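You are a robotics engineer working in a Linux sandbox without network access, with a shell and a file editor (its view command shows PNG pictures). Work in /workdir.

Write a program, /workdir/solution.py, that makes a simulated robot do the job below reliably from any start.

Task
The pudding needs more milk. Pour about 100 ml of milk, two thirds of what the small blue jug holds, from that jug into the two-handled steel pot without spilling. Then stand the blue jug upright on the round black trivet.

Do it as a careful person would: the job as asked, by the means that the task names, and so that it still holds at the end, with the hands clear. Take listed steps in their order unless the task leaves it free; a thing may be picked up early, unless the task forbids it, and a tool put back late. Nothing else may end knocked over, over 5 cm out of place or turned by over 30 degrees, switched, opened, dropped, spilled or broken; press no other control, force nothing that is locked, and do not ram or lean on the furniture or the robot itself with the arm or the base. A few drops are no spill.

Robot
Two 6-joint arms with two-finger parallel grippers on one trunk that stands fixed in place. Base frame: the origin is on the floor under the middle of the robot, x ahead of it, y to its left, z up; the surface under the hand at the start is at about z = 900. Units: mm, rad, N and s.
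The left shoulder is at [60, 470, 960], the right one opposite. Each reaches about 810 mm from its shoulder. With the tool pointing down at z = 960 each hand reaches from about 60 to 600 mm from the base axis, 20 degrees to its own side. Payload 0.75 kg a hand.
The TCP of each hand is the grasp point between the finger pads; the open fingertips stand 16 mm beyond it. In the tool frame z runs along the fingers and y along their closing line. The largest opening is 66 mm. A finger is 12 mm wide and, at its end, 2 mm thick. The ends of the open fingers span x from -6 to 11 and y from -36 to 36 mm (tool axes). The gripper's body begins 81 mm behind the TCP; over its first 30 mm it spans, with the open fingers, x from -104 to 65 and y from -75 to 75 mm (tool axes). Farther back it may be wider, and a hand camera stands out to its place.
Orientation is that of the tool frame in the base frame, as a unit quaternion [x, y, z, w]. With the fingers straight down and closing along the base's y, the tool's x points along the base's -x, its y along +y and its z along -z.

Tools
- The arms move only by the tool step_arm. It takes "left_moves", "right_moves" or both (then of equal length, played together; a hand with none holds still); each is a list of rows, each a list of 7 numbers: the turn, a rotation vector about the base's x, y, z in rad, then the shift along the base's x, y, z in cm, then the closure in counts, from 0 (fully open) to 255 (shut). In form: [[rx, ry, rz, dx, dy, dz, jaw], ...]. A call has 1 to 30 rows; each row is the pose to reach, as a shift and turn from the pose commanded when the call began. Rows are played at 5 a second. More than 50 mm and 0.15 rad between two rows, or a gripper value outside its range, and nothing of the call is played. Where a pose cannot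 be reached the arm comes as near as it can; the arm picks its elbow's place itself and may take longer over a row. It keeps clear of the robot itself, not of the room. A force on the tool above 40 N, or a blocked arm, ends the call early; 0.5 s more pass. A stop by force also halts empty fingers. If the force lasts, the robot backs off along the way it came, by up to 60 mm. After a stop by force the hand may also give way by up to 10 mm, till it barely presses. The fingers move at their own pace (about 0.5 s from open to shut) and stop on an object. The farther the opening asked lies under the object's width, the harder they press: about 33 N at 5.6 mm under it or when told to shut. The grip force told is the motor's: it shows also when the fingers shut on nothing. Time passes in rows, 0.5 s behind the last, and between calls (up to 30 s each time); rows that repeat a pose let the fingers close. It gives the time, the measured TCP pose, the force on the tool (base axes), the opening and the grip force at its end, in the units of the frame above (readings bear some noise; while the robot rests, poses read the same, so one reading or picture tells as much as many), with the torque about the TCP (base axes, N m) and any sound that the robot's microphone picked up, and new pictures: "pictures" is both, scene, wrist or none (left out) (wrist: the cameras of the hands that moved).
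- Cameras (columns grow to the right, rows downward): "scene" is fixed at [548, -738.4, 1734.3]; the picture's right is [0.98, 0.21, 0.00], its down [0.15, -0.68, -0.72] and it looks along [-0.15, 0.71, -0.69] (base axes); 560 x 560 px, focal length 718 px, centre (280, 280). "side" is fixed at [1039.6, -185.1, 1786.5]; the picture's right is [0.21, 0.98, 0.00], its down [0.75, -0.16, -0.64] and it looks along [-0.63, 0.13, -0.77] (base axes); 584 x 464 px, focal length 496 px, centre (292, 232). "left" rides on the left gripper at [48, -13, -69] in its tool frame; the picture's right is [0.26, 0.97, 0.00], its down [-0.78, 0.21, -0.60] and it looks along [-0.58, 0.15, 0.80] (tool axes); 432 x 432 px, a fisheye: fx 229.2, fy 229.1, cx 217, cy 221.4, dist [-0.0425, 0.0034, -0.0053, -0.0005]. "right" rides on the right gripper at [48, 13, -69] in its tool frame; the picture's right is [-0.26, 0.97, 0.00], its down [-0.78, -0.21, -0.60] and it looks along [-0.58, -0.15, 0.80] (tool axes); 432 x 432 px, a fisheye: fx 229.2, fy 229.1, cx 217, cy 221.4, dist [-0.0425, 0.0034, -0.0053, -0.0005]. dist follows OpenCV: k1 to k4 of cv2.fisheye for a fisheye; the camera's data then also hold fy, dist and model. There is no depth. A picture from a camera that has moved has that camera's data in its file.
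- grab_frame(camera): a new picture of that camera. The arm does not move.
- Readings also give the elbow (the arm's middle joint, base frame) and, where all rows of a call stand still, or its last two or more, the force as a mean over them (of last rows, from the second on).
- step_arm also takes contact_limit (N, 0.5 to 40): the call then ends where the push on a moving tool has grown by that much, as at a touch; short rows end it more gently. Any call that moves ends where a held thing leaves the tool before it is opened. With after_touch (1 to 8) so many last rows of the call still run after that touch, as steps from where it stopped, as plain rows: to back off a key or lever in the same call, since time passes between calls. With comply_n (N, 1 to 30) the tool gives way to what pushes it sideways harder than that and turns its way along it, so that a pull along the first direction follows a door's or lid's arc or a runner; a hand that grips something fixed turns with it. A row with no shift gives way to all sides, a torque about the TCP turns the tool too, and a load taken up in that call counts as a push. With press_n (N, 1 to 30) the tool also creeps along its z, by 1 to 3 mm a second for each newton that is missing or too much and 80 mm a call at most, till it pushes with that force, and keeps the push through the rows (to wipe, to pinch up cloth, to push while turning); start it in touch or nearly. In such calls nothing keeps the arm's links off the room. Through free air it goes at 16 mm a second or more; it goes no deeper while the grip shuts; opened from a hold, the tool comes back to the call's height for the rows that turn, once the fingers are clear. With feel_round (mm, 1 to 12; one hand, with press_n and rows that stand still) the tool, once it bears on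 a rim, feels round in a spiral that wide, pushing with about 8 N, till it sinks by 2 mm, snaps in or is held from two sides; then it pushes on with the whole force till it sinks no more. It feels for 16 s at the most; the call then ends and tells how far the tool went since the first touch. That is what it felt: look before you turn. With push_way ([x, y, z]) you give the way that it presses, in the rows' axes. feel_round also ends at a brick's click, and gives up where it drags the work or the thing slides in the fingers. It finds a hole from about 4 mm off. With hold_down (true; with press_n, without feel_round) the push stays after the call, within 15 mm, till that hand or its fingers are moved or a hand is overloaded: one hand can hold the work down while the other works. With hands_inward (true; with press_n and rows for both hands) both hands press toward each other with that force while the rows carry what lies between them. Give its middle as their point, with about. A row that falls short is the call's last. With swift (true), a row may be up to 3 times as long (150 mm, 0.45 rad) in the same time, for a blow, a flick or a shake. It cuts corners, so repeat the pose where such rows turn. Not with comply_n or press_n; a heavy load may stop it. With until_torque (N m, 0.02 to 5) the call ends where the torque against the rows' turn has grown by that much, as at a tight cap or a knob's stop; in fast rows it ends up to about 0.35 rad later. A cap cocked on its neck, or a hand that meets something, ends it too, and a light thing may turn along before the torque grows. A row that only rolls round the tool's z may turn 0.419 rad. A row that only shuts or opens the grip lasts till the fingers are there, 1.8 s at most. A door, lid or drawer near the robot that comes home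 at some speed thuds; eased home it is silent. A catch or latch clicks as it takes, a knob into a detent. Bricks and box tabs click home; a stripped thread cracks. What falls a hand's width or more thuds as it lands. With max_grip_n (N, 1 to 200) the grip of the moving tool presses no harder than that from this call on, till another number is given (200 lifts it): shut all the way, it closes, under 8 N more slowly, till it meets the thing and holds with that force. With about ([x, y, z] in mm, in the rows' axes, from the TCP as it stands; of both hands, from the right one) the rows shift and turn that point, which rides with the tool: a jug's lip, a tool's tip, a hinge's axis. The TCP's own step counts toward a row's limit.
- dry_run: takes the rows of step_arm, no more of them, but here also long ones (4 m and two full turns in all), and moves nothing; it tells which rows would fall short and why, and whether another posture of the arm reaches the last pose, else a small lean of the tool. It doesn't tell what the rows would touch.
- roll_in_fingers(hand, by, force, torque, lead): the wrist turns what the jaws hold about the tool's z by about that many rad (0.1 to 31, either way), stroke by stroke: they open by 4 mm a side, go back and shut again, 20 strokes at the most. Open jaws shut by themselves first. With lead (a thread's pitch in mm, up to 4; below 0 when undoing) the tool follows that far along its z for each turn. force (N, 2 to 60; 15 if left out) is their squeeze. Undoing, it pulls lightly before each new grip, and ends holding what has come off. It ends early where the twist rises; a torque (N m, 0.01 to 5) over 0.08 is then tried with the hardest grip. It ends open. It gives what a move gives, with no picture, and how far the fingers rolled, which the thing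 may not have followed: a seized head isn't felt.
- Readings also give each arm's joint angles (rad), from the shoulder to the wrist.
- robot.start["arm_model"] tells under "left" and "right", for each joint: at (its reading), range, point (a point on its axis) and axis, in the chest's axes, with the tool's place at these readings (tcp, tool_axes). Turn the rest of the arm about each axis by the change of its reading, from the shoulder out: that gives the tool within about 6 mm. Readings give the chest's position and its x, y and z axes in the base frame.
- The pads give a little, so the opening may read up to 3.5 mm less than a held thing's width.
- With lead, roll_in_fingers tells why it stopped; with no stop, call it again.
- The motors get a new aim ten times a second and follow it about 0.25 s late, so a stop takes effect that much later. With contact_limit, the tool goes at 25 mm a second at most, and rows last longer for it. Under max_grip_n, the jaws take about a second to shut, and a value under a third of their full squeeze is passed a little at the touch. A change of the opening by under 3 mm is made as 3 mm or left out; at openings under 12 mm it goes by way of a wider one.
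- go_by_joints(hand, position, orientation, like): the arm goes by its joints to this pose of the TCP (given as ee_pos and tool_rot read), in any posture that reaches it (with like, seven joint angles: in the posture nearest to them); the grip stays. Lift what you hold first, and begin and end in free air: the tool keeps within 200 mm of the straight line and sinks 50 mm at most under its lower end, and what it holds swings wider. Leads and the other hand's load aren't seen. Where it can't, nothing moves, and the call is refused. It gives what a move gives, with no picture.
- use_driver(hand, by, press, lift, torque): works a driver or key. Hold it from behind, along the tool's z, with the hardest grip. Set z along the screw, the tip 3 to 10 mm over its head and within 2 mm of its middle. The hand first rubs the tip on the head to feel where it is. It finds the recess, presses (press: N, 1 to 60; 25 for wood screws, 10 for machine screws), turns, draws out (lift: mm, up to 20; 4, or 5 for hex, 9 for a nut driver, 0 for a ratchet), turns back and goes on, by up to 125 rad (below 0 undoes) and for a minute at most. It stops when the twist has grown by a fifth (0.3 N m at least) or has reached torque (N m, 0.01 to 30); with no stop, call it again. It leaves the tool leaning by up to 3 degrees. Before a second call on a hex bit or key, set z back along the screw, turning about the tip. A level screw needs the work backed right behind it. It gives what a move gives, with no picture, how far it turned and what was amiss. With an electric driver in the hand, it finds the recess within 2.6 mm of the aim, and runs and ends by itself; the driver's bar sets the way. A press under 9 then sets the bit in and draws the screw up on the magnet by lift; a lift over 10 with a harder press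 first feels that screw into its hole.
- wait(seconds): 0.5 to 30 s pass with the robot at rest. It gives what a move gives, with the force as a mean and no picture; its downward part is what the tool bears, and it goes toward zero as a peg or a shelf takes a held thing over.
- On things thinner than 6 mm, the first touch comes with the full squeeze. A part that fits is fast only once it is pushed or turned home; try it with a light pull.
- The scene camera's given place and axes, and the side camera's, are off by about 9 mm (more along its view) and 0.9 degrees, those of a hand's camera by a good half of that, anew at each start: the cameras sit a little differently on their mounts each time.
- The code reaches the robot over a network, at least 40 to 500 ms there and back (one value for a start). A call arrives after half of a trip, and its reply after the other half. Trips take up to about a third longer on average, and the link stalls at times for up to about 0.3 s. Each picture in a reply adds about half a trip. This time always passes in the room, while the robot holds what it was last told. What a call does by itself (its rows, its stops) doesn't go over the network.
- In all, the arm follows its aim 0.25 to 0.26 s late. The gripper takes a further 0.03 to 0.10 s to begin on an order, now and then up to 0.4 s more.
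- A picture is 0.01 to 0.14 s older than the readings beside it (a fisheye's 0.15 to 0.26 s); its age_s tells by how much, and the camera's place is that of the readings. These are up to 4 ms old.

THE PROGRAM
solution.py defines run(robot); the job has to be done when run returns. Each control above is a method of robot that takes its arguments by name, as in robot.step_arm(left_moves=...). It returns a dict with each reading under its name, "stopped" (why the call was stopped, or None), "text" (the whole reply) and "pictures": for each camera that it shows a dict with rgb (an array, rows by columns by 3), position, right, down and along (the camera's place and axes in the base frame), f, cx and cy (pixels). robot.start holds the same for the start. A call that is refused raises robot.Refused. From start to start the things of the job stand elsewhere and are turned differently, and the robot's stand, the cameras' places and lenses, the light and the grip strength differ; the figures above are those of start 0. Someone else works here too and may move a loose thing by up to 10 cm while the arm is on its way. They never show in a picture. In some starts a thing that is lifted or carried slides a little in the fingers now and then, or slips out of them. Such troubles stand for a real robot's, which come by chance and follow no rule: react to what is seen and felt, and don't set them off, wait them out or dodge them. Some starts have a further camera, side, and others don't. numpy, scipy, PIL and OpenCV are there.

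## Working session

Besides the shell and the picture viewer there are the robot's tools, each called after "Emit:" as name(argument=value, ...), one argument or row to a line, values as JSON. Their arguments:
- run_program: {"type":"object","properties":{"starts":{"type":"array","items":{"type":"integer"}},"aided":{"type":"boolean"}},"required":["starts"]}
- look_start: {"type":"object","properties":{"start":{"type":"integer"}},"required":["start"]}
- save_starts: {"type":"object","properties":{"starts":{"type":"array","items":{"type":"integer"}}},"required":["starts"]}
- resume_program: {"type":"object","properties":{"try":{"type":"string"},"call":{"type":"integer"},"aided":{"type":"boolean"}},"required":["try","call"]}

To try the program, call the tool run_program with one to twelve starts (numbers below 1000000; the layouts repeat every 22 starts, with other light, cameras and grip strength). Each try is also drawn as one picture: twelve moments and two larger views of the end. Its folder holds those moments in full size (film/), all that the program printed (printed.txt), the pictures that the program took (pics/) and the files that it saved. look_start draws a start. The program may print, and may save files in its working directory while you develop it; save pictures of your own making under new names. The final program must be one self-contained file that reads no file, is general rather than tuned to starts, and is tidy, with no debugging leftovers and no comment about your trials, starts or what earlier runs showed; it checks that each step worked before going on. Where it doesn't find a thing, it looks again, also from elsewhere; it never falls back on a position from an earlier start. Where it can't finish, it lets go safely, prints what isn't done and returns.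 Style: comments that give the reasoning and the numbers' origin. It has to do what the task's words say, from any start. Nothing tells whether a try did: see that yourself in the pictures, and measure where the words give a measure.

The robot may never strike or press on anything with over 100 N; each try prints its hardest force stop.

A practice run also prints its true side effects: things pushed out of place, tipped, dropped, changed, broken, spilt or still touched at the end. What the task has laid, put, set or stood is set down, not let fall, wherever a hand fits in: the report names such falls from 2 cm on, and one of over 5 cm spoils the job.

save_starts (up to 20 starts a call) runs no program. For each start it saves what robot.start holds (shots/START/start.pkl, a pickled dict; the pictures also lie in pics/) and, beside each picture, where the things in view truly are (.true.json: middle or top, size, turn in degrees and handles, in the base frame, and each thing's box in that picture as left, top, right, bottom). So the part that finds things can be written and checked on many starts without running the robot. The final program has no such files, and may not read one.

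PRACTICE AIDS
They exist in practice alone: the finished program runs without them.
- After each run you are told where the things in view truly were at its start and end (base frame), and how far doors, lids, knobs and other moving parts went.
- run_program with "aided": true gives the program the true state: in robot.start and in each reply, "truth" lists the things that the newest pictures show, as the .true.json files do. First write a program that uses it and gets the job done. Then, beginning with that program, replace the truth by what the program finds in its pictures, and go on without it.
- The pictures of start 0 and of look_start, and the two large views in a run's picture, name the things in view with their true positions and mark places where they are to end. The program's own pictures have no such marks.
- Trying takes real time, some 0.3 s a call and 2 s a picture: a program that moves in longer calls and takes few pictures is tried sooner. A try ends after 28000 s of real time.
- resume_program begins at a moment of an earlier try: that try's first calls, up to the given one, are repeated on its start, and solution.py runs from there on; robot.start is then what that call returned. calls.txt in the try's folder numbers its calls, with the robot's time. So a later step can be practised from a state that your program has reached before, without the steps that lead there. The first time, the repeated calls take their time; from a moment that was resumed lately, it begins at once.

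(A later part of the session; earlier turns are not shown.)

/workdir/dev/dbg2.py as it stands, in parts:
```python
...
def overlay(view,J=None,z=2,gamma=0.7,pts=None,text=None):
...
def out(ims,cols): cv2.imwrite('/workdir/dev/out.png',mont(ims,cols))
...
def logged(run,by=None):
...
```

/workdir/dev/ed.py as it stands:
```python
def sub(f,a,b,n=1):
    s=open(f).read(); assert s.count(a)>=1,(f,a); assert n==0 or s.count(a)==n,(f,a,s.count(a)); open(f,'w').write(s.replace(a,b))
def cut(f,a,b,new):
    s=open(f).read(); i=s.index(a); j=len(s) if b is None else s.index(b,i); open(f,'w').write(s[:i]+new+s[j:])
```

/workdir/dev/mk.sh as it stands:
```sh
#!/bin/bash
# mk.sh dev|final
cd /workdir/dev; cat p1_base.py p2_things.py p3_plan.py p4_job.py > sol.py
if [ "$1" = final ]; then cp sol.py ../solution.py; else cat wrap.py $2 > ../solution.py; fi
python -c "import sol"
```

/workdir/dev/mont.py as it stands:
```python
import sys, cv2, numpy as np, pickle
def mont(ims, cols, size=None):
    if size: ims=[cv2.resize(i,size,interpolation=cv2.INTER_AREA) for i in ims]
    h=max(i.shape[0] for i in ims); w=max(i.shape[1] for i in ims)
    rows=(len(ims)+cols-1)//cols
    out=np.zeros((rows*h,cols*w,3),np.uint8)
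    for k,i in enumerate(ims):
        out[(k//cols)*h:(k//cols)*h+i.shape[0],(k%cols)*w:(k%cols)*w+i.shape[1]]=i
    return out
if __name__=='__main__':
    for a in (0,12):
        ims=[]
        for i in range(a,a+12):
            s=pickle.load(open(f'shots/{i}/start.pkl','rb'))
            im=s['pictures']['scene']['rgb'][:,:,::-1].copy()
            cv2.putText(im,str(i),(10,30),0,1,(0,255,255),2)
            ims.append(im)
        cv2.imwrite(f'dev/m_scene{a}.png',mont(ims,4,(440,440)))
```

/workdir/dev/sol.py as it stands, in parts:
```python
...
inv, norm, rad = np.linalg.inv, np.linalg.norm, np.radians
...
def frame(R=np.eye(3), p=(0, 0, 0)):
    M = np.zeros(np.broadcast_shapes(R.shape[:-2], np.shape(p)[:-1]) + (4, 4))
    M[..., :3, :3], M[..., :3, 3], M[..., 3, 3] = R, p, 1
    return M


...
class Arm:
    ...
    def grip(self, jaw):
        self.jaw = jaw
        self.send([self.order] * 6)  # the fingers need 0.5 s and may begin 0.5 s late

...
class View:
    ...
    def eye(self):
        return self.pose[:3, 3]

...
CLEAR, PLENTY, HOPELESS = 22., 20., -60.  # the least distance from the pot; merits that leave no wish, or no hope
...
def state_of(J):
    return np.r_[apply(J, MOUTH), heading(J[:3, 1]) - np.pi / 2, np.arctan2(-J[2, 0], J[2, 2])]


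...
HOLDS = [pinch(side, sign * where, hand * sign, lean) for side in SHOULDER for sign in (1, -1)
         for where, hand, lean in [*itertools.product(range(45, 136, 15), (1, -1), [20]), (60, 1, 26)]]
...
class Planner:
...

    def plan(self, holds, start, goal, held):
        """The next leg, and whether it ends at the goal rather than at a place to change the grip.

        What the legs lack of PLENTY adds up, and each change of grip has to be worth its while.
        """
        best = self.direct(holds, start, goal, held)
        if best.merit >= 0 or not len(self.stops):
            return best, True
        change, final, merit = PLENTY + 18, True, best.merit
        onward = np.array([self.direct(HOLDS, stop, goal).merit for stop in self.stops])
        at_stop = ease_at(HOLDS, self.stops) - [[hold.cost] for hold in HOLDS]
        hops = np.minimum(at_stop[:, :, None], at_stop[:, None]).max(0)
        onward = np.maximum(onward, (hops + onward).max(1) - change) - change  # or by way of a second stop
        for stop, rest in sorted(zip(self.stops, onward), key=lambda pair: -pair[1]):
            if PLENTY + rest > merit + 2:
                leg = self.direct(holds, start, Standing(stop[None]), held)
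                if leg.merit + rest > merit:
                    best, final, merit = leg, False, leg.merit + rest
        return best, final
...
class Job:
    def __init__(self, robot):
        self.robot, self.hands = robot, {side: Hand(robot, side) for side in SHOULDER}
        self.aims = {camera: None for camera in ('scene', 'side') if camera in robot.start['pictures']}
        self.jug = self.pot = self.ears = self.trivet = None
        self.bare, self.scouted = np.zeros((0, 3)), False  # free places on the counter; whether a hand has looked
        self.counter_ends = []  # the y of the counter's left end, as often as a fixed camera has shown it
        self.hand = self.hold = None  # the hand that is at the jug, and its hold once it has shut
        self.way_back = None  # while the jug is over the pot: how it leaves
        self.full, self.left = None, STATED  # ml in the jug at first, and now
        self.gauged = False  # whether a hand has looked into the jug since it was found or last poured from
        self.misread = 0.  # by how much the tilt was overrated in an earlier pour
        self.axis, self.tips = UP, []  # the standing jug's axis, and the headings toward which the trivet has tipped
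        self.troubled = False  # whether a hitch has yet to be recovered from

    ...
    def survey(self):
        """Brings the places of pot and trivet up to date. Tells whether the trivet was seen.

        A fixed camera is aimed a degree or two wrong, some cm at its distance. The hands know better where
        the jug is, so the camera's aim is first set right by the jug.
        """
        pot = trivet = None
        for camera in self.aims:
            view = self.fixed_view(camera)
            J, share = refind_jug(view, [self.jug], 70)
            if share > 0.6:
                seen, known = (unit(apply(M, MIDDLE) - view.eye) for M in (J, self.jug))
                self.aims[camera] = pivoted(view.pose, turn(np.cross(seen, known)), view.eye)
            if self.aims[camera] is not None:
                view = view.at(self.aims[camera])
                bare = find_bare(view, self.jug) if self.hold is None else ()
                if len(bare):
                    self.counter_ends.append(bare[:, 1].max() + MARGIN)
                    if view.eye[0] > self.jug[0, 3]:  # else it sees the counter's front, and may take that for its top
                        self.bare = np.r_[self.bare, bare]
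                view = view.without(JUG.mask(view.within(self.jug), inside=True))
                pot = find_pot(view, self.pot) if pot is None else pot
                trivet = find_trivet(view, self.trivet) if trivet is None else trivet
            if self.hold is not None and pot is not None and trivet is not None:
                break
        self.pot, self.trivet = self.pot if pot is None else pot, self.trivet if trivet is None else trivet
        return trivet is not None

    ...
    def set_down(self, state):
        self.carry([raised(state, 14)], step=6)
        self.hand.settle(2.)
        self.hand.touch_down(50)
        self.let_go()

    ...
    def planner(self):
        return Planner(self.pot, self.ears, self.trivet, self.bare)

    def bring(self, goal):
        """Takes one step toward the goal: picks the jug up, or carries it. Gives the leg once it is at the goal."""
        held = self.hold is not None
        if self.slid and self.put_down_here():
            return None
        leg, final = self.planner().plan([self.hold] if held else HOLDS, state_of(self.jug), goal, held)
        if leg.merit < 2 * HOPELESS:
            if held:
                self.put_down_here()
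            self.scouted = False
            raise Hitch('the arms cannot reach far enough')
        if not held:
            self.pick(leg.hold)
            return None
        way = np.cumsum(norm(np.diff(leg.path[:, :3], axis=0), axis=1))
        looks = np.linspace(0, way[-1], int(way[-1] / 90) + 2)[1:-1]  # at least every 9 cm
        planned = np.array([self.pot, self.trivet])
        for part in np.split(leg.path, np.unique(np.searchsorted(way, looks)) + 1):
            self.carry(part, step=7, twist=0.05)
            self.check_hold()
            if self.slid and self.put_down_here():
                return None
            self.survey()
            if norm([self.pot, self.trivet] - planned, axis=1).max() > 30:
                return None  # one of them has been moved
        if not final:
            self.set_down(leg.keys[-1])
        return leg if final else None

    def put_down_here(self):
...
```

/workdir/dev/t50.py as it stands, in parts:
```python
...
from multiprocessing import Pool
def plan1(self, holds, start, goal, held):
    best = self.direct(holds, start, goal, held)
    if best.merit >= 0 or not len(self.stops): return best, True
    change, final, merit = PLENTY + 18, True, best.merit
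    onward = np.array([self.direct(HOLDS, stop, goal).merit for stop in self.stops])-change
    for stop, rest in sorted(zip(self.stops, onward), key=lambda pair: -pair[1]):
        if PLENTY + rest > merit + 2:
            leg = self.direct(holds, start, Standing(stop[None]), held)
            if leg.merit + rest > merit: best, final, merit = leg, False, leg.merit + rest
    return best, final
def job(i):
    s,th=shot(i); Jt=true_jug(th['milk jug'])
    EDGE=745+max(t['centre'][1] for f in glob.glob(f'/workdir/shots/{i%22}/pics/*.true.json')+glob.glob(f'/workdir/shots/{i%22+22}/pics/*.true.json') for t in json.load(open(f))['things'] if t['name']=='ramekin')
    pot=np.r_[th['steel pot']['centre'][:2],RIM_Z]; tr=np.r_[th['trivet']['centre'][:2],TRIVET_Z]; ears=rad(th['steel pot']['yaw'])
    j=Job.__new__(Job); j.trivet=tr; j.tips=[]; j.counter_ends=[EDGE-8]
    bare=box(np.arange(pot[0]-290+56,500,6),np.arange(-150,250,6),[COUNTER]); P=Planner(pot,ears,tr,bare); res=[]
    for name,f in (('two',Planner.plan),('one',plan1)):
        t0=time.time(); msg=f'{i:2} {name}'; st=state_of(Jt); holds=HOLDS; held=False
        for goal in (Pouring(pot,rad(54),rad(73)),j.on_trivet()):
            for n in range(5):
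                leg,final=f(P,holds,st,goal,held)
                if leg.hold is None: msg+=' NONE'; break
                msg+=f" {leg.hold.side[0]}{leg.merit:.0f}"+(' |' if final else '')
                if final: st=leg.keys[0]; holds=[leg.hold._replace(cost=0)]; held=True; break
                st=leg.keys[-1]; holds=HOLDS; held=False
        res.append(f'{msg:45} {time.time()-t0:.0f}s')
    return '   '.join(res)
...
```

```bash
cd /workdir/dev && cat > e60.py <<'EOF'
from ed import sub
sub('p3_plan.py','''    def plan(self, holds, start, goal, held):
        """The next leg, and whether it ends at the goal rather than at a place to change the grip.

        What the legs lack of PLENTY adds up, and each change of grip has to be worth its while.
        """''','''    def plan(self, holds, start, goal, held, changes):
        """The next leg, and whether it ends at the goal rather than at a place to change the grip.

        What the legs lack of PLENTY adds up, and each change of grip has to be worth its while. A hop between
        two stops is judged by its ends alone, which flatters it; it is doubted more with each change made so far.
        """''')
sub('p3_plan.py','''        hops = np.minimum(at_stop[:, :, None], at_stop[:, None]).max(0)
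''','''        hops = np.minimum(at_stop[:, :, None], at_stop[:, None]).max(0) - 20 * (1 + changes)
''')
sub('p4_job.py','''        self.way_back = None  # while the jug is over the pot: how it leaves
''','''        self.changes = 0  # planned changes of grip on the way to the present goal
        self.way_back = None  # while the jug is over the pot: how it leaves
''')
sub('p4_job.py','''        leg, final = self.planner().plan([self.hold] if held else HOLDS, state_of(self.jug), goal, held)
''','''        leg, final = self.planner().plan([self.hold] if held else HOLDS, state_of(self.jug), goal, held, self.changes)
''')
sub('p4_job.py','''        if not final:
            self.set_down(leg.keys[-1])
        return leg if final else None
''','''        self.changes = 0 if final else self.changes + 1
        if not final:
            self.set_down(leg.keys[-1])
        return leg if final else None
''')
sub('p4_job.py','''                    if view.eye[0] > self.jug[0, 3]:  # else it sees the counter's front, and may take that for its top
                        self.bare = np.r_[self.bare, bare]
''','''                    # From the robot's side the counter's front may pass for its top, but not behind the jug.
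                    self.bare = np.r_[self.bare, bare[np.maximum(bare[:, 0], view.eye[0]) > self.jug[0, 3]]]
''')
EOF
python e60.py && ./mk.sh dev && sed -i 's/leg,final=f(P,holds,st,goal,held)/leg,final=f(P,holds,st,goal,held,n)/; s/def plan1(self, holds, start, goal, held)/def plan1(self, holds, start, goal, held, n)/; s/for name,f in ((.two.,Planner.plan),(.one.,plan1))/for name,f in (("two",Planner.plan),)/; s/Pool(4)/Pool(2)/' t50.py && OMP_NUM_THREADS=1 timeout 560 python t50.py; awk 'length>120' sol.py
```

```text
 0 two l19 r20 | r20 l14 |                    2s
 1 two l20 r19 | r17 l13 |                    4s
 2 two r10 | r14 l15 |                        2s
 3 two l20 r19 | r18 l17 |                    3s
 4 two l19 r19 | r17 l17 |                    4s
 5 two l11 | l10 |                            0s
 6 two l18 r19 | r17 l4 |                     3s
 7 two l17 l17 r20 | r3 l-37 |                4s
 8 two r20 r14 | r14 l17 |                    8s
 9 two l0 | l-13 |                            2s
10 two l11 | l20 |                            0s
11 two l16 r12 | r14 l17 |                    9s
12 two l16 r18 | r16 l4 |                     5s
13 two l13 r20 | r4 l-23 |                    3s
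14 two l16 r12 | r15 l15 |                    9s
15 two l11 | l15 |                            0s
16 two l15 r14 | r15 l16 |                    8s
17 two l20 r19 | r17 l14 |                    4s
18 two l19 l-6 | l-16 |                       4s
19 two l20 r19 | r19 l20 |                    4s
20 two l20 r14 | r15 l5 |                     9s
21 two l16 r17 | r17 l14 |                    4s
```

Emit:
run_program(
  starts=[165,161,143],
)

```text
start 165: the program ran to its end; ended at 319 s after 196 calls; force stops 0; side effects: none; picture: runs/039_start165/film.png
truly, at the start (base frame, mm): milk jug middle [299.0, 29.0, 950.0], turned -82.0 degrees; steel pot middle [528.0, -118.0, 951.0], turned 95.0 degrees; trivet top [544.0, 201.0, 918.0], turned -12.0 degrees; ramekin middle [597.0, -525.0, 932.0], turned -53.0 degrees; ramekin middle [597.0, -395.0, 932.0], turned -90.0 degrees; ramekin middle [597.0, -655.0, 932.0], turned -16.0 degrees; oven temperature dial middle [535.0, 481.0, 808.0], turned to 0.0 degrees (shut 0.0, open 260.0); front right knob middle [643.0, 567.0, 921.0], turned to 0.0 degrees (shut 0.0, open 160.0); trivet middle [544.0, 201.0, 909.0], turned -12.0 degrees; wooden tray middle [662.0, -525.0, 931.0], turned -90.0 degrees; back right knob middle [643.0, 620.0, 921.0], turned to 0.0 degrees (shut 0.0, open 160.0)
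truly, at the end (base frame, mm): milk jug middle [553.0, 197.0, 968.0], turned -11.0 degrees; steel pot middle [528.0, -118.0, 951.0], turned 95.0 degrees; ramekin middle [597.0, -525.0, 932.0], turned -53.0 degrees; ramekin middle [597.0, -395.0, 932.0], turned -90.0 degrees; ramekin middle [597.0, -655.0, 932.0], turned -16.0 degrees; oven temperature dial middle [535.0, 481.0, 808.0], turned to 0.0 degrees (shut 0.0, open 260.0); front right knob middle [643.0, 567.0, 921.0], turned to 0.0 degrees (shut 0.0, open 160.0); trivet middle [544.0, 201.0, 909.0], turned -12.0 degrees; wooden tray middle [662.0, -525.0, 931.0], turned -90.0 degrees
truly, parts that move: oven temperature dial turns from 0 (shut) to 260 (open) degrees: 0 at the start, 0 to 0 on the way, 0 at the end; front right knob turns from 0 (shut) to 160 (open) degrees: 0 at the start, 0 to 0 on the way, 0 at the end; back right knob turns from 0 (shut) to 160 (open) degrees: 0 at the start, 0 to 0 on the way, 0 at the end; top baking drawer unit drawer slides from 0 (shut) to 470 (open) mm: 0 at the start, 0 to 0 on the way, 0 at the end; second baking drawer unit drawer slides from 0 (shut) to 470 (open) mm: 0 at the start, 0 to 0 on the way, 0 at the end; kitchen scale tare button slides from 0 (shut) to 2 (open) mm: -0 at the start, -0 to -0 on the way, -0 at the end; back left knob turns from 0 (shut) to 160 (open) degrees: 0 at the start, 0 to 0 on the way, 0 at the end
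Done: about 109 of 100 ml are poured.
Done: the jug stands upright on the trivet.

start 161: the program ran to its end; ended at 386 s after 236 calls; force stops 0; side effects: none; picture: runs/039_start161/film.png
truly, at the start (base frame, mm): milk jug middle [445.0, 123.0, 950.0], turned -103.0 degrees; steel pot middle [580.0, -120.0, 951.0], turned -90.0 degrees; trivet top [665.0, 193.0, 918.0], turned -87.0 degrees; ramekin middle [647.0, -445.0, 932.0], turned -90.0 degrees; ramekin middle [647.0, -575.0, 932.0], turned -53.0 degrees
truly, at the end (base frame, mm): milk jug middle [654.0, 198.0, 968.0], turned -21.0 degrees; steel pot middle [580.0, -120.0, 951.0], turned -90.0 degrees; trivet top [665.0, 193.0, 918.0], turned -87.0 degrees; ramekin middle [647.0, -445.0, 932.0], turned -90.0 degrees; ramekin middle [647.0, -575.0, 932.0], turned -53.0 degrees
truly, parts that move: top baking drawer unit drawer slides from 0 (shut) to 470 (open) mm: 0 at the start, 0 to 0 on the way, 0 at the end; oven temperature dial turns from 0 (shut) to 260 (open) degrees: 0 at the start, 0 to 0 on the way, 0 at the end; front right knob turns from 0 (shut) to 160 (open) degrees: 0 at the start, 0 to 0 on the way, 0 at the end; second baking drawer unit drawer slides from 0 (shut) to 470 (open) mm: 0 at the start, 0 to 0 on the way, 0 at the end; kitchen scale tare button slides from 0 (shut) to 2 (open) mm: -0 at the start, -0 to -0 on the way, -0 at the end; back right knob turns from 0 (shut) to 160 (open) degrees: 0 at the start, 0 to 0 on the way, 0 at the end; back left knob turns from 0 (shut) to 160 (open) degrees: 0 at the start, 0 to 0 on the way, 0 at the end; front left knob turns from 0 (shut) to 160 (open) degrees: 0 at the start, 0 to 0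 on the way, 0 at the end
The jug has slid in the fingers and needs a new grip.
Done: about 94 of 100 ml are poured.
Done: the jug stands upright on the trivet.

start 143: the program ran to its end; ended at 317 s after 193 calls; force stops 0; side effects: none; picture: runs/039_start143/film.png
truly, at the start (base frame, mm): milk jug middle [299.0, 29.0, 950.0], turned -82.0 degrees; steel pot middle [528.0, -118.0, 951.0], turned 95.0 degrees; trivet top [544.0, 201.0, 918.0], turned -12.0 degrees; trivet middle [544.0, 201.0, 909.0], turned -12.0 degrees; ramekin middle [597.0, -525.0, 932.0], turned -53.0 degrees; ramekin middle [597.0, -395.0, 932.0], turned -90.0 degrees; ramekin middle [597.0, -655.0, 932.0], turned -16.0 degrees; wooden tray middle [662.0, -525.0, 931.0], turned -90.0 degrees
truly, at the end (base frame, mm): milk jug middle [541.0, 210.0, 968.0], turned 115.0 degrees; steel pot middle [528.0, -118.0, 951.0], turned 95.0 degrees; trivet top [544.0, 201.0, 918.0], turned -12.0 degrees; ramekin middle [597.0, -525.0, 932.0], turned -53.0 degrees; ramekin middle [597.0, -395.0, 932.0], turned -90.0 degrees; ramekin middle [597.0, -655.0, 932.0], turned -16.0 degrees; oven temperature dial middle [535.0, 481.0, 808.0], turned to 0.0 degrees (shut 0.0, open 260.0); front right knob middle [643.0, 567.0, 921.0], turned to 0.0 degrees (shut 0.0, open 160.0); wooden tray middle [662.0, -525.0, 931.0], turned -90.0 degrees; back right knob middle [643.0, 620.0, 921.0], turned to 0.0 degrees (shut 0.0, open 160.0)
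truly, parts that move: top baking drawer unit drawer slides from 0 (shut) to 470 (open) mm: 0 at the start, 0 to 0 on the way, 0 at the end; oven temperature dial turns from 0 (shut) to 260 (open) degrees: 0 at the start, 0 to 0 on the way, 0 at the end; front right knob turns from 0 (shut) to 160 (open) degrees: 0 at the start, 0 to 0 on the way, 0 at the end; back right knob turns from 0 (shut) to 160 (open) degrees: 0 at the start, 0 to 0 on the way, 0 at the end; second baking drawer unit drawer slides from 0 (shut) to 470 (open) mm: 0 at the start, 0 to 0 on the way, 0 at the end; kitchen scale tare button slides from 0 (shut) to 2 (open) mm: -0 at the start, -0 to -0 on the way, -0 at the end; back left knob turns from 0 (shut) to 160 (open) degrees: 0 at the start, 0 to 0 on the way, 0 at the end
Done: about 101 of 100 ml are poured.
Done: the jug stands upright on the trivet.
```

```bash
cd /workdir/runs && for r in 039_start165 039_start143 039_start161; do echo == $r; grep -E "plan|check_milk|watch|!|Hitch|cpu" $r/log.txt | cut -c1-170; done; cd ../dev; python t29.py 039
```

```text
== 039_start165
3 6s check_milk None full 152 left 152 misread 0.0
8 17s plan (Leg(10 right [13.7 23.6 84.5] [ 42.4 153.7  -0.6] to [ 306.    -92.   1000.     -3.14    0.  ]), False) 
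30 44s plan (Leg(19 right [13.5 22.2 84.9] [ 42.1 154.3   1.8] to [ 306.    -92.   1000.     -3.14    0.  ]), False) 
53 76s plan (Leg(5 right [  0.  -27.3  84.5] [172.4  -1.3 -30.4] to [ 509.46 -104.55 1100.92   -1.86    1.26]), True) 
71 102s plan (Leg(-9 right [ -0.7 -26.6  82.8] [170.6  -1.3 -29.6] to [ 513.28 -103.27 1100.48   -2.03    1.26]), True) 
87 144s watch 0.669 deg 38.3 lip [-58. -26.  94.] askew [4.02 2.34 1.62] [ 0.07 -0.03  2.42] mid [ 505.  -78. 1091.] yaw 59 tilt 38.5  F17
89 149s watch 0.869 deg 49.8 lip [-20.   4.  81.] askew [3.51 1.79 0.07] [ 0.07 -0.03  2.42] mid [ 539.  -46. 1092.] yaw 66 tilt 49.8  F17
91 152s watch 0.994 deg 56.9 lip [-19.   6.  71.] askew [ 3.82  1.92 -0.24] [ 0.07 -0.03  2.42] mid [ 541.  -47. 1091.] yaw 63 tilt 56.9  F18
93 156s watch 1.201 deg 68.8 lip [-22.   9.  62.] askew [ 8.73  0.71 -6.21] [ 0.07 -0.03  2.42] mid [ 531.  -47. 1097.] yaw 60 tilt 68.8  F4
95 160s watch 1.148 deg 65.8 lip [-18.   1.  59.] askew [ 4.38  2.54 -2.36] [ 0.07 -0.03  2.42] mid [ 543.  -57. 1090.] yaw 67 tilt 65.8  F20
97 163s watch 1.308 deg 74.9 lip [-22.   6.  72.] askew [ 7.44  1.86 -5.32] [ 0.07 -0.03  2.42] mid [ 532.  -55. 1113.] yaw 59 tilt 74.9  F13
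99 170s watch 1.304 deg 74.7 lip [-21.   6.  72.] askew [ 5.79  1.45 -5.21] [ 0.07 -0.03  2.42] mid [ 532.  -55. 1113.] yaw 65 tilt 74.7  F9
108 195s plan (Leg(13 right [ -0.4 -26.6  82.5] [170.6   0.  -29.3] to [ 312.     -2.   1000.     -2.88    0.  ]), False) 
138 239s check_milk None full 152 left 43 misread 0.3
140 239s plan (Leg(17 left [19.3 19.3 84.5] [-153.9   62.4   24.3] to [ 535.24  208.82 1018.     -3.4     0.  ]), True) 
162 274s plan (Leg(20 left [19.6 18.5 82.6] [-153.4   61.    22.3] to [ 535.24  208.82 1018.     -3.14    0.  ]), True) 
196 318s cpu 40
== 039_start143
3 5s check_milk None full 150 left 150 misread 0.0
8 16s plan (Leg(13 left [-19.3 -19.3  84.5] [-160.4   67.9   31.3] to [ 318.     -2.   1000.     -2.62    0.  ]), False) 
27 46s plan (Leg(18 left [-19.6 -17.9  84.2] [-161.3   69.4   31.4] to [ 318.     -2.   1000.     -2.62    0.  ]), False) 
48 79s plan (Leg(12 right [  0.  -27.3  84.5] [172.4  -1.3 -30.4] to [ 525.43 -118.51 1101.46   -1.89    1.27]), True) 
69 112s plan (Leg(16 right [ -2.2 -27.2  83.5] [171.9  -6.6 -30.1] to [ 531.18 -115.28 1100.89   -2.07    1.27]), True) 
88 150s watch 0.686 deg 39.3 lip [-50. -33.  92.] askew [3.17 1.97 2.87] [ 0.04 -0.    2.16] mid [ 524.  -89. 1089.] yaw 57 tilt 39.4  F18
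90 154s watch 0.882 deg 50.5 lip [-10.  -5.  82.] askew [ 3.38  1.64 -0.18] [ 0.04 -0.    2.16] mid [ 558.  -58. 1094.] yaw 65 tilt 50.5  F18
92 158s watch 0.991 deg 56.8 lip [-8. -3. 65.] askew [ 3.36  2.18 -2.25] [ 0.04 -0.    2.16] mid [ 560.  -59. 1085.] yaw 63 tilt 56.8  F21
94 162s watch 1.156 deg 66.2 lip [-10.  -5.  63.] askew [ 3.8   1.58 -0.76] [ 0.04 -0.    2.16] mid [ 560.  -66. 1094.] yaw 60 tilt 66.2  F6
96 164s watch 1.241 deg 71.1 lip [-12.  -6.  68.] askew [ 4.44  1.41 -1.57] [ 0.04 -0.    2.16] mid [ 555.  -69. 1105.] yaw 61 tilt 71.1  F4
98 166s watch 1.274 deg 73.0 lip [-11.  -4.  67.] askew [ 4.52  1.22 -3.43] [ 0.04 -0.    2.16] mid [ 553.  -66. 1106.] yaw 64 tilt 73.0  F4
100 173s watch 1.273 deg 72.9 lip [-12.  -4.  67.] askew [ 4.86  1.43 -3.24] [ 0.04 -0.    2.16] mid [ 553.  -67. 1106.] yaw 62 tilt 72.9  F3
109 197s plan (Leg(16 right [ -2.5 -26.8  83.7] [171.9  -8.4 -30. ] to [ 318.     -2.   1000.     -1.57    0.  ]), False) 
136 240s check_milk None full 150 left 49 misread 0.1
138 240s plan (Leg(16 left [ 13.7 -23.6  84.5] [-42.4 153.7   0.6] to [ 542.    208.   1018.     -0.79    0.  ]), True) 
159 272s plan (Leg(16 left [ 14.  -22.1  84.7] [-42.1 153.8  -0.7] to [ 542.    202.   1018.     -1.05    0.  ]), True) 
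193 316s cpu 35
== 039_start161
3 5s check_milk None full 150 left 150 misread 0.0
8 15s plan (Leg(16 left [  7.1 -26.4  84.5] [168.8  20.9 -28.8] to [ 366.    82.  1000.     3.4    0. ]), False) 
28 46s plan (Leg(20 left [  6.7 -26.2  86. ] [170.3  16.8 -29.8] to [ 360.     -2.   1000.      1.83    0.  ]), False) 
50 74s plan (Leg(19 right [13.7 23.6 84.5] [ 42.4 153.7  -0.6] to [ 360.   -86.  1000.    -3.4    0. ]), False) 
71 107s plan (Leg(17 right [13.7 22.6 83.2] [ 41.2 153.9   2.3] to [ 360.   -86.  1000.    -3.4    0. ]), False) 
90 132s plan (Leg(19 right [  0.  -27.3  84.5] [172.4  -1.3 -30.4] to [ 581.27 -118.86 1101.3    -2.12    1.27]), True) 
111 162s plan (Leg(19 right [ -1.7 -26.8  85.2] [171.9  -6.  -30.8] to [ 581.27 -122.82 1101.24   -2.13    1.27]), True) 
128 198s watch 0.676 deg 38.7 lip [-50. -54.  94.] askew [ 5.31 -0.16  3.72] [ 0.07 -0.13  1.69] mid [ 575.  -97. 1090.] yaw 53 tilt 38.8  F22
130 202s watch 0.872 deg 49.9 lip [ -5. -28.  82.] askew [ 4.81 -0.47  0.74] [ 0.07 -0.13  1.69] mid [ 613.  -67. 1093.] yaw 62 tilt 49.9  F21
132 206s watch 0.976 deg 55.9 lip [ -4. -28.  62.] askew [5.19 1.05 0.78] [ 0.07 -0.13  1.69] mid [ 617.  -70. 1081.] yaw 56 tilt 55.9  F26
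134 210s watch 1.152 deg 66.0 lip [ -9. -27.  61.] askew [7.55 1.11 0.54] [ 0.07 -0.13  1.69] mid [ 610.  -73. 1093.] yaw 54 tilt 66.0  F24
136 213s watch 1.225 deg 70.2 lip [ -9. -29.  68.] askew [9.12 1.75 4.36] [ 0.07 -0.13  1.69] mid [ 612.  -80. 1104.] yaw 50 tilt 70.2  F23
138 215s watch 1.268 deg 72.7 lip [ -8. -28.  69.] askew [7.84 1.25 2.86] [ 0.07 -0.13  1.69] mid [ 605.  -76. 1108.] yaw 66 tilt 72.7  F20
140 222s watch 1.265 deg 72.5 lip [ -8. -28.  69.] askew [7.04 1.09 3.1 ] [ 0.07 -0.13  1.69] mid [ 605.  -76. 1108.] yaw 68 tilt 72.5  F12
149 247s plan (Leg(-2 right [ -1.6 -26.6  84.9] [172.1  -5.9 -30.1] to [ 360.     -2.   1000.     -2.88    0.  ]), False) 
181 306s check_milk None full 150 left 57 misread 0.6
183 306s plan (Leg(-40 left [13.7 23.6 84.5] [-159.8   41.1   34.9] to [ 624.64  207.86 1015.81   -3.4     0.21]), True) 
204 339s plan (Leg(-29 left [14.3 23.5 82.5] [-160.1   41.1   35.2] to [ 624.64  207.86 1015.81   -3.4     0.21]), True) 
236 385s cpu 36
039_start143 [('003', 150), ('157', 49)]
039_start161 [('003', 150), ('208', 57), ('213', 60), ('259', None)]
039_start165 [('004', 152), ('067', 150), ('161', 43), ('217', None)]
```

View /workdir/runs/039_start165/film.png

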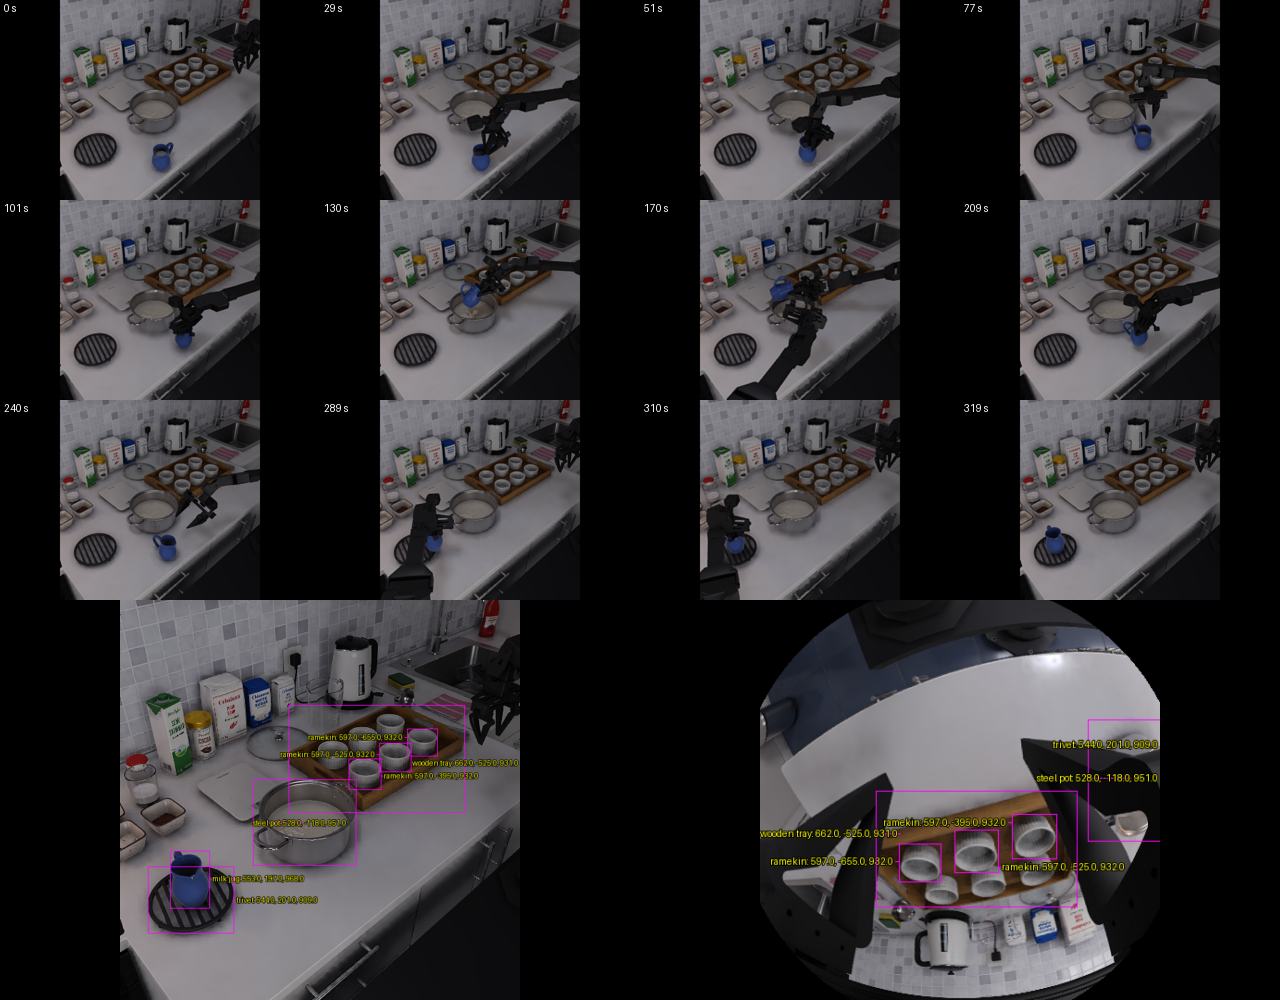

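```bash
cd /workdir/runs && sed -n '/^85 /,/^101 /p' 039_start165/log.txt | cut -c1-150; cd ../dev; cat > t51.py <<'EOF'
from dbg2 import *
import re
run=sys.argv[1]; L=logged(run,by=['watch']); log=open(f'/workdir/runs/{run}/log.txt').read().split('\n'); ims=[]
for i,v,r in L:
    l=[x for x in log if x.startswith(f'{i} ') and ' fit_jug ' in x][-1]; n=np.array(re.findall(r'-?\d+\.?\d*',l.split('fit_jug')[1]),float)
    J=frame(Rotation.from_rotvec(rad(n[3:6])).as_matrix(),n[:3]); ims.append(overlay(v,J,z=2,text=f'{i} {n[6]}')[:640,100:764])
out(ims[1:7],3)
EOF
python t51.py 039_start165
```

```text
(no output)
```

View /workdir/dev/out.png

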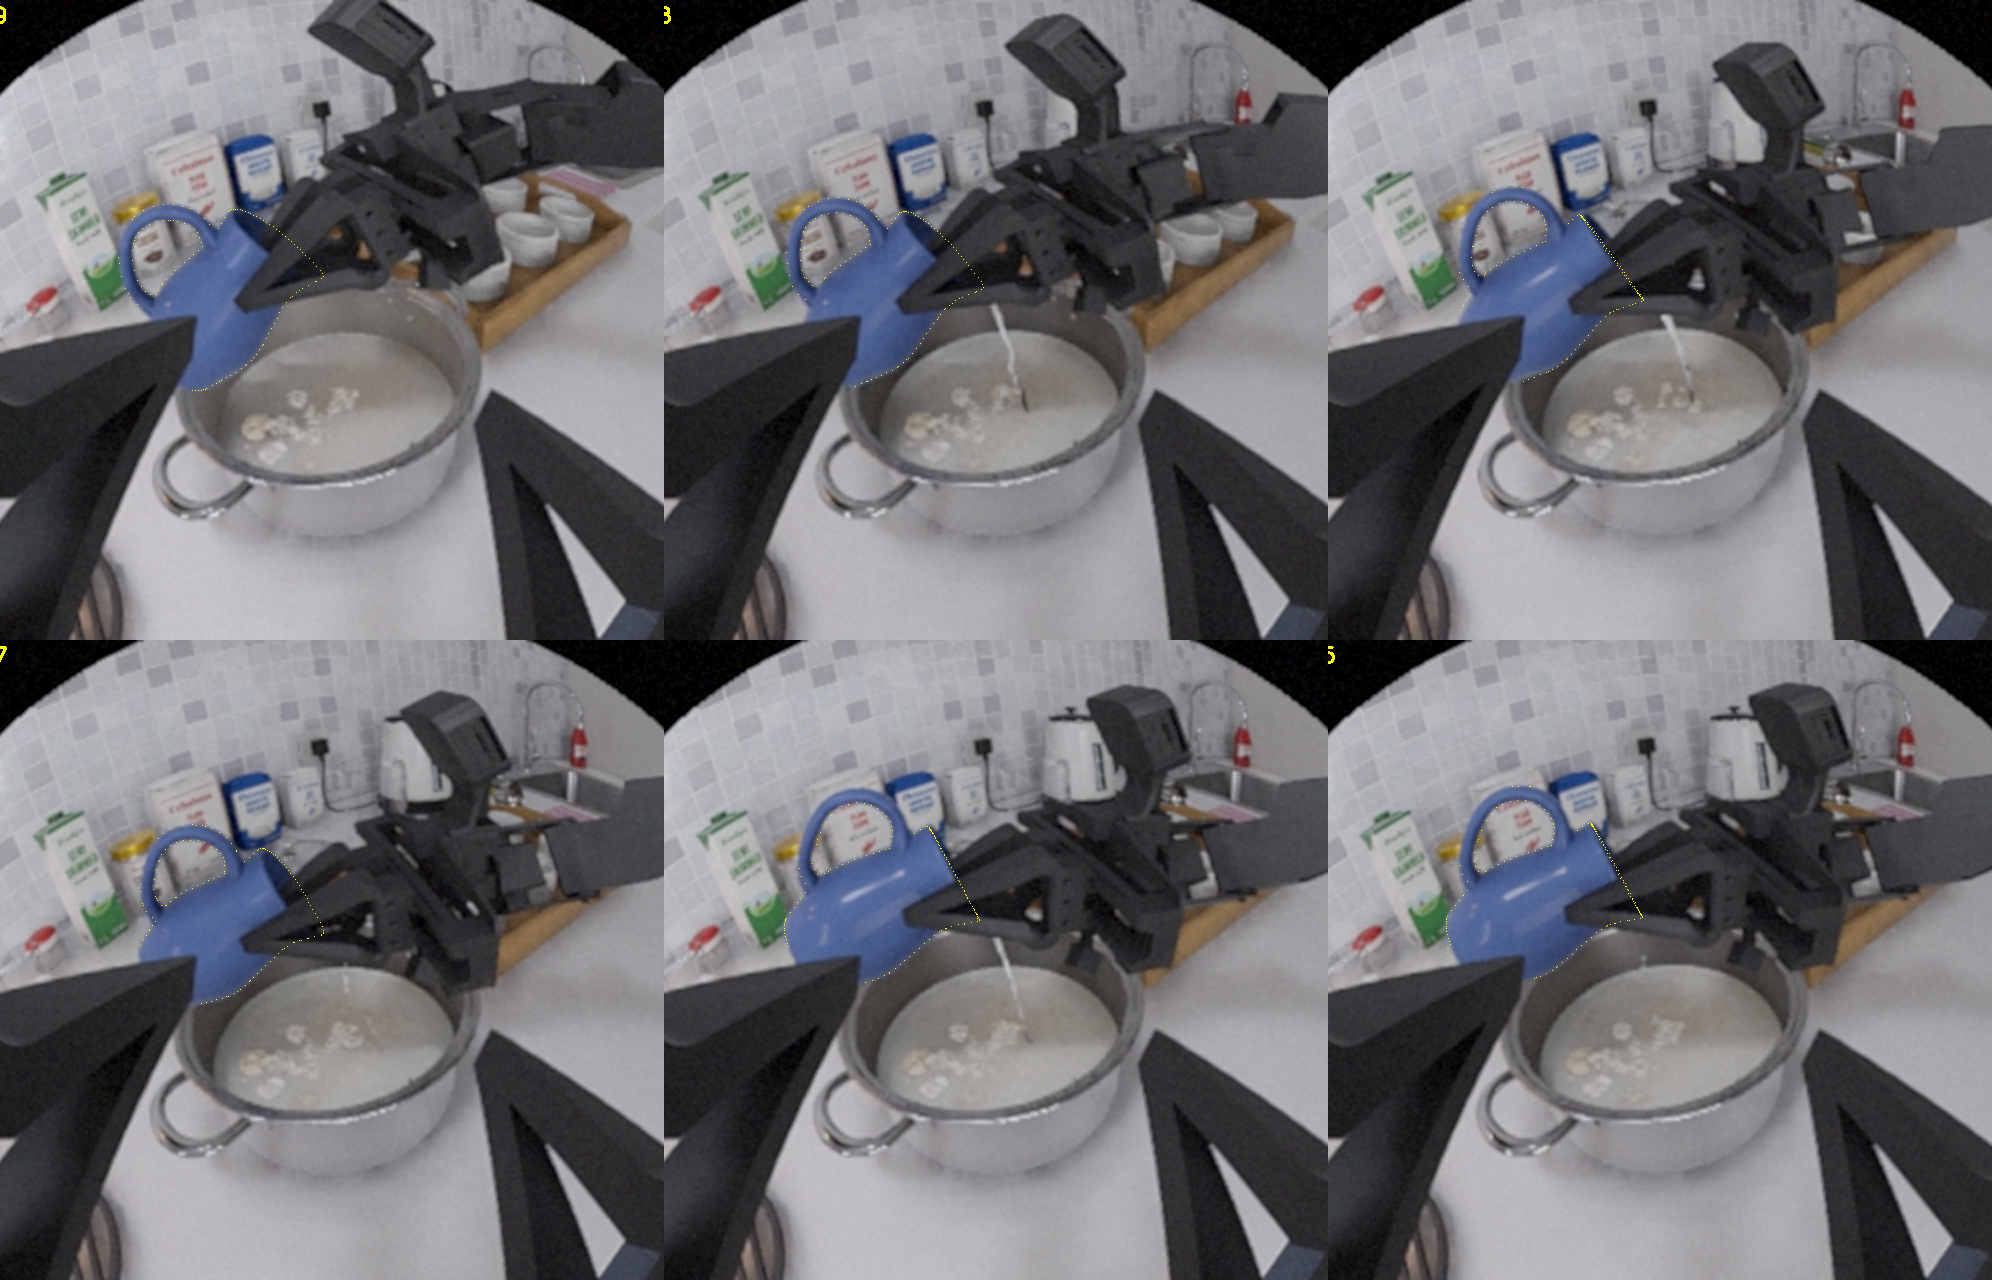

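```bash
cd /workdir/runs && awk '$1>=85 && $1<=100' 039_start165/log.txt | cut -c1-150
```

```text
86 144s face None left [ 356.3   -9.8 1155.6] [119.6 -59.3  98.5] ease 30
87 144s refind_jug ([ 506.5  -68.8 1028.4] [  29.7   25.5 -115.7], 0.732) 
87 144s fit_jug ([ 506.5  -68.8 1028.3] [  29.5   25.6 -115.8], 0.893) 
87 144s plumb [ 4.57 -4.64 -1.1 ] 
87 144s find_pot [ 520. -110. 1001.] 
87 144s watch 0.669 deg 38.3 lip [-58. -26.  94.] askew [4.02 2.34 1.62] [ 0.07 -0.03  2.42] mid [ 505.  -78. 1091.] yaw 59 tilt 38.5  F17
89 149s refind_jug ([ 544.9  -26.5 1031.3] [  42.2   29.4 -107.6], 0.657) 
89 149s fit_jug ([ 545.   -26.8 1031. ] [  42.    29.5 -107.8], 0.829) 
89 149s plumb [ 4.89 -4.37 -1.21] 
89 149s find_pot [ 518. -108. 1001.] 
89 149s watch 0.869 deg 49.8 lip [-20.   4.  81.] askew [3.51 1.79 0.07] [ 0.07 -0.03  2.42] mid [ 539.  -46. 1092.] yaw 66 tilt 49.8  F17
91 152s refind_jug ([ 551.1  -21.7 1034.6] [  49.2   34.  -107.6], 0.689) 
91 152s fit_jug ([ 551.1  -21.9 1034.5] [  49.1   34.  -107.5], 0.898) 
91 152s plumb [ 4.97 -4.64 -1.24] 
91 152s find_pot [ 522. -110. 1001.] 
91 152s watch 0.994 deg 56.9 lip [-19.   6.  71.] askew [ 3.82  1.92 -0.24] [ 0.07 -0.03  2.42] mid [ 541.  -47. 1091.] yaw 63 tilt 56.9  F18
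93 156s refind_jug ([ 546.2   -9.8 1046.4] [ 57.2  49.3 -99.5], 0.631) 
93 156s fit_jug ([ 546.9  -12.5 1044.5] [  55.3   47.7 -100.2], 0.870) 
93 156s plumb [ 5.01 -4.63 -1.19] 
93 156s find_pot [ 520. -110. 1001.] 
93 156s watch 1.201 deg 68.8 lip [-22.   9.  62.] askew [ 8.73  0.71 -6.21] [ 0.07 -0.03  2.42] mid [ 531.  -47. 1097.] yaw 60 tilt 68.8  F4
95 160s refind_jug ([ 564.9  -28.6 1041.1] [  61.2   34.3 -105.5], 0.681) 
95 160s fit_jug ([ 564.7  -28.8 1041.1] [  61.1   33.9 -105.5], 0.857) 
95 160s plumb [ 5.09 -4.51 -1.19] 
95 160s find_pot [ 524. -108. 1001.] 
95 160s watch 1.148 deg 65.8 lip [-18.   1.  59.] askew [ 4.38  2.54 -2.36] [ 0.07 -0.03  2.42] mid [ 543.  -57. 1090.] yaw 67 tilt 65.8  F20
97 163s refind_jug ([ 557.5  -16.8 1068.3] [  64.6   48.7 -100. ], 0.655) 
97 163s fit_jug ([ 557.   -17.2 1068.2] [ 64.2  47.7 -99.5], 0.870) 
97 163s plumb [ 5.18 -4.48 -1.2 ] 
97 163s find_pot [ 524. -110. 1001.] 
97 163s watch 1.308 deg 74.9 lip [-22.   6.  72.] askew [ 7.44  1.86 -5.32] [ 0.07 -0.03  2.42] mid [ 532.  -55. 1113.] yaw 59 tilt 74.9  F13
99 170s refind_jug ([ 558.7  -16.5 1069.8] [  64.5   48.9 -101.4], 0.635) 
99 170s fit_jug ([ 557.2  -16.5 1070.5] [ 64.8  46.  -98.7], 0.805) 
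99 170s plumb [ 5.17 -4.45 -1.16] 
99 170s find_pot [ 524. -110. 1001.] 
99 170s watch 1.304 deg 74.7 lip [-21.   6.  72.] askew [ 5.79  1.45 -5.21] [ 0.07 -0.03  2.42] mid [ 532.  -55. 1113.] yaw 65 tilt 74.7  F9
```

```bash
cd /workdir/runs && grep -h -o "about [0-9]* of 100" */printed.txt | awk '{print $2}' | sort -n | uniq -c | tr '\n' ';'; echo; ls -d */ | wc -l; ls */log.pkl | wc -l; for f in $(ls */log.txt | tail -45); do echo $(dirname $f) $(grep -E " watch " $f | awk '{for(i=1;i<=NF;i++){if($i=="deg")d=$(i+1); if($i=="yaw"&&!y)y=$(i+1)}; printf "%s/%s ",d,y; y=""}') $(grep check_milk $f | awk '{print $6"->"$8}' | tail -1); done
```

```text
      1 0;      1 71;      1 86;      1 88;      1 90;      1 91;      3 92;      3 93;      5 94;      5 95;     14 96;      6 97;      7 98;     15 99;      7 100;      9 101;     10 102;      3 103;      9 104;      3 105;      4 106;      2 107;      1 109;
150
87
017_start6 41.6/54 49.2/67 55.5/62 64.6/64 67.8/64 72.3/69 72.6/66 150->49
018_start29 41.7/58 48.7/64 56.3/58 63.6/58 69.5/60 73.2/44 73.6/40 152->50
018_start57 41.6/62 49.0/66 56.5/62 65.1/56 70.0/68 72.4/69 72.3/64 152->58
018_start62 40.7/-54 48.3/-48 55.4/-57 63.4/-60 69.3/-60 72.8/-57 73.0/-57 150->55
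018_start9 39.1/62 48.3/68 55.4/64 63.0/63 71.4/64 71.0/65 151->65
020_start10 40.5/-77 50.2/-69 57.1/-72 65.2/-69 69.8/-74 73.0/-71 72.7/-73 150->55
020_start12 37.4/61 50.8/67 56.8/65 65.8/63 65.8/ 39.9/66 50.1/65 57.9/65 65.3/64 70.6/69 72.1/69 72.0/68 153->57
020_start15 40.5/-69 48.9/-69 57.3/-68 64.1/-74 67.8/-77 75.5/-52 75.4/-53 152->52
020_start17 40.8/57 48.6/63 57.7/70 66.5/61 69.6/78 72.0/69 72.0/61 72.5/63 72.6/63 151->52
020_start19 40.2/61 49.2/70 58.2/64 65.3/60 70.1/69 73.3/72 72.8/73 150->52
020_start20 40.6/64 49.7/62 57.3/61 66.0/65 70.4/59 73.9/58 74.0/55 150->51
021_start14 41.0/64 47.2/60 56.7/58 65.2/65 70.7/58 71.7/64 73.5/59 73.3/62 151->45
021_start16 38.6/57 48.0/61 55.4/61 64.7/74 68.7/63 71.2/62 72.6/62 72.7/65 155->50
021_start21 39.0/61 49.6/66 57.0/64 66.1/68 70.2/64 72.9/64 72.5/63 151->53
021_start32 39.9/-76 50.5/-69 55.4/-71 62.1/-72 65.1/-72 66.3/-75 67.6/-72 67.7/-72 jug->not
021_start37 149->149
022_start2 41.3/66 50.1/62 58.5/63 66.0/65 71.4/67 73.5/64 73.3/63 147->47
022_start23 39.0/61 48.7/67 54.8/65 61.1/67 65.5/65 66.9/64 66.8/62 53.2/77 64.1/71 65.6/77 67.4/76 68.9/77 68.8/77 152->53
022_start32 40.2/-77 50.8/-68 55.4/-72 61.8/-70 64.5/-73 67.0/-75 67.1/-73 53.8/-75 61.5/-56 65.7/-76 67.5/-70 69.2/-72 69.9/-72 69.7/-71 55.8/-67 65.8/-69 67.8/-70 69.8/-71 71.1/-71 70.9/-72 149->57
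022_start33 41.9/57 49.9/65 58.6/64 68.2/61 68.8/71 74.2/67 74.5/69 148->148
022_start36 37.6/69 50.8/74 54.7/71 64.8/71 68.3/72 73.4/69 73.7/67 154->47
022_start59 41.1/-70 49.7/-69 55.8/-70 61.4/-70 63.6/-73 67.8/-74 67.3/-74 54.3/-59 63.1/-56 66.2/-56 68.0/-68 70.2/-57 70.3/-59 150->61
023_start3 38.3/67 49.4/67 54.7/64 63.7/63 69.5/78 71.3/65 70.8/53 156->56
023_start30 40.1/60 50.4/64 56.8/58 66.8/60 72.3/65 73.4/60 75.6/59 75.5/63 143->47
023_start33 42.7/66 49.9/71 58.5/71 65.0/76 71.4/72 73.0/72 73.0/73 148->49
023_start51 39.1/55 49.9/62 56.2/57 64.7/61 71.7/57 72.4/59 71.6/61 151->58
027_start123 41.1/57 49.8/62 57.2/59 66.7/56 71.0/76 71.9/56 73.8/69 73.8/78 150->53
027_start124 40.9/74 50.0/70 56.8/70 63.4/73 69.7/74 72.0/71 72.3/68 153->50
027_start128 40.0/-52 48.1/-57 55.7/-58 63.9/-58 69.6/-65 71.7/-61 72.8/-54 72.9/-53 152->57
027_start132 40.7/51 49.1/51 55.1/45 65.2/54 70.9/51 73.6/50 73.4/53 149->47
027_start137 41.6/-81 48.7/-69 56.8/-74 64.2/-72 69.8/-70 72.4/-76 72.4/-77 152->55
027_start22 39.5/66 49.0/64 56.5/61 65.5/62 70.8/65 73.5/61 73.3/62 149->46
030_start149 40.5/59 48.7/65 56.8/66 64.5/68 70.0/64 72.0/72 72.1/70 152->55
030_start153 38.6/61 49.1/66 56.4/64 65.9/67 70.6/60 72.6/69 72.2/68 153->61
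030_start155 38.3/70 49.4/69 55.3/62 64.6/66 71.0/60 71.7/74 71.9/67 154->54
031_start124 39.4/61 50.3/64 56.4/62 64.6/60 71.1/64 71.0/64 74.4/59 74.4/58 152->49
031_start125 40.7/-70 49.8/-70 57.3/-69 65.1/-73 69.4/-76 74.8/-66 74.8/-66 149->50
031_start149 39.4/60 49.3/67 56.4/66 65.9/65 69.2/70 73.0/63 73.1/66 152->52
031_start155 37.1/56 49.2/69 56.4/66 65.2/63 70.7/68 72.5/72 72.6/69 153->52
031_start21 41.0/62 48.0/65 57.5/65 65.7/66 70.7/65 73.4/67 72.7/75 151->52
031_start36 37.8/62 48.7/61 57.1/59 65.1/64 69.0/62 72.1/66 72.2/65 154->55
038_start165 40.4/58 49.6/67 56.3/61 66.0/57 70.5/70 71.7/66 72.9/53 73.2/56 152->47
039_start143 39.3/57 50.5/65 56.8/63 66.2/60 71.1/61 73.0/64 72.9/62 150->49
039_start161 38.7/53 49.9/62 55.9/56 66.0/54 70.2/50 72.7/66 72.5/68 150->57
039_start165 38.3/59 49.8/66 56.9/63 68.8/60 65.8/67 74.9/59 74.7/65 152->43
```

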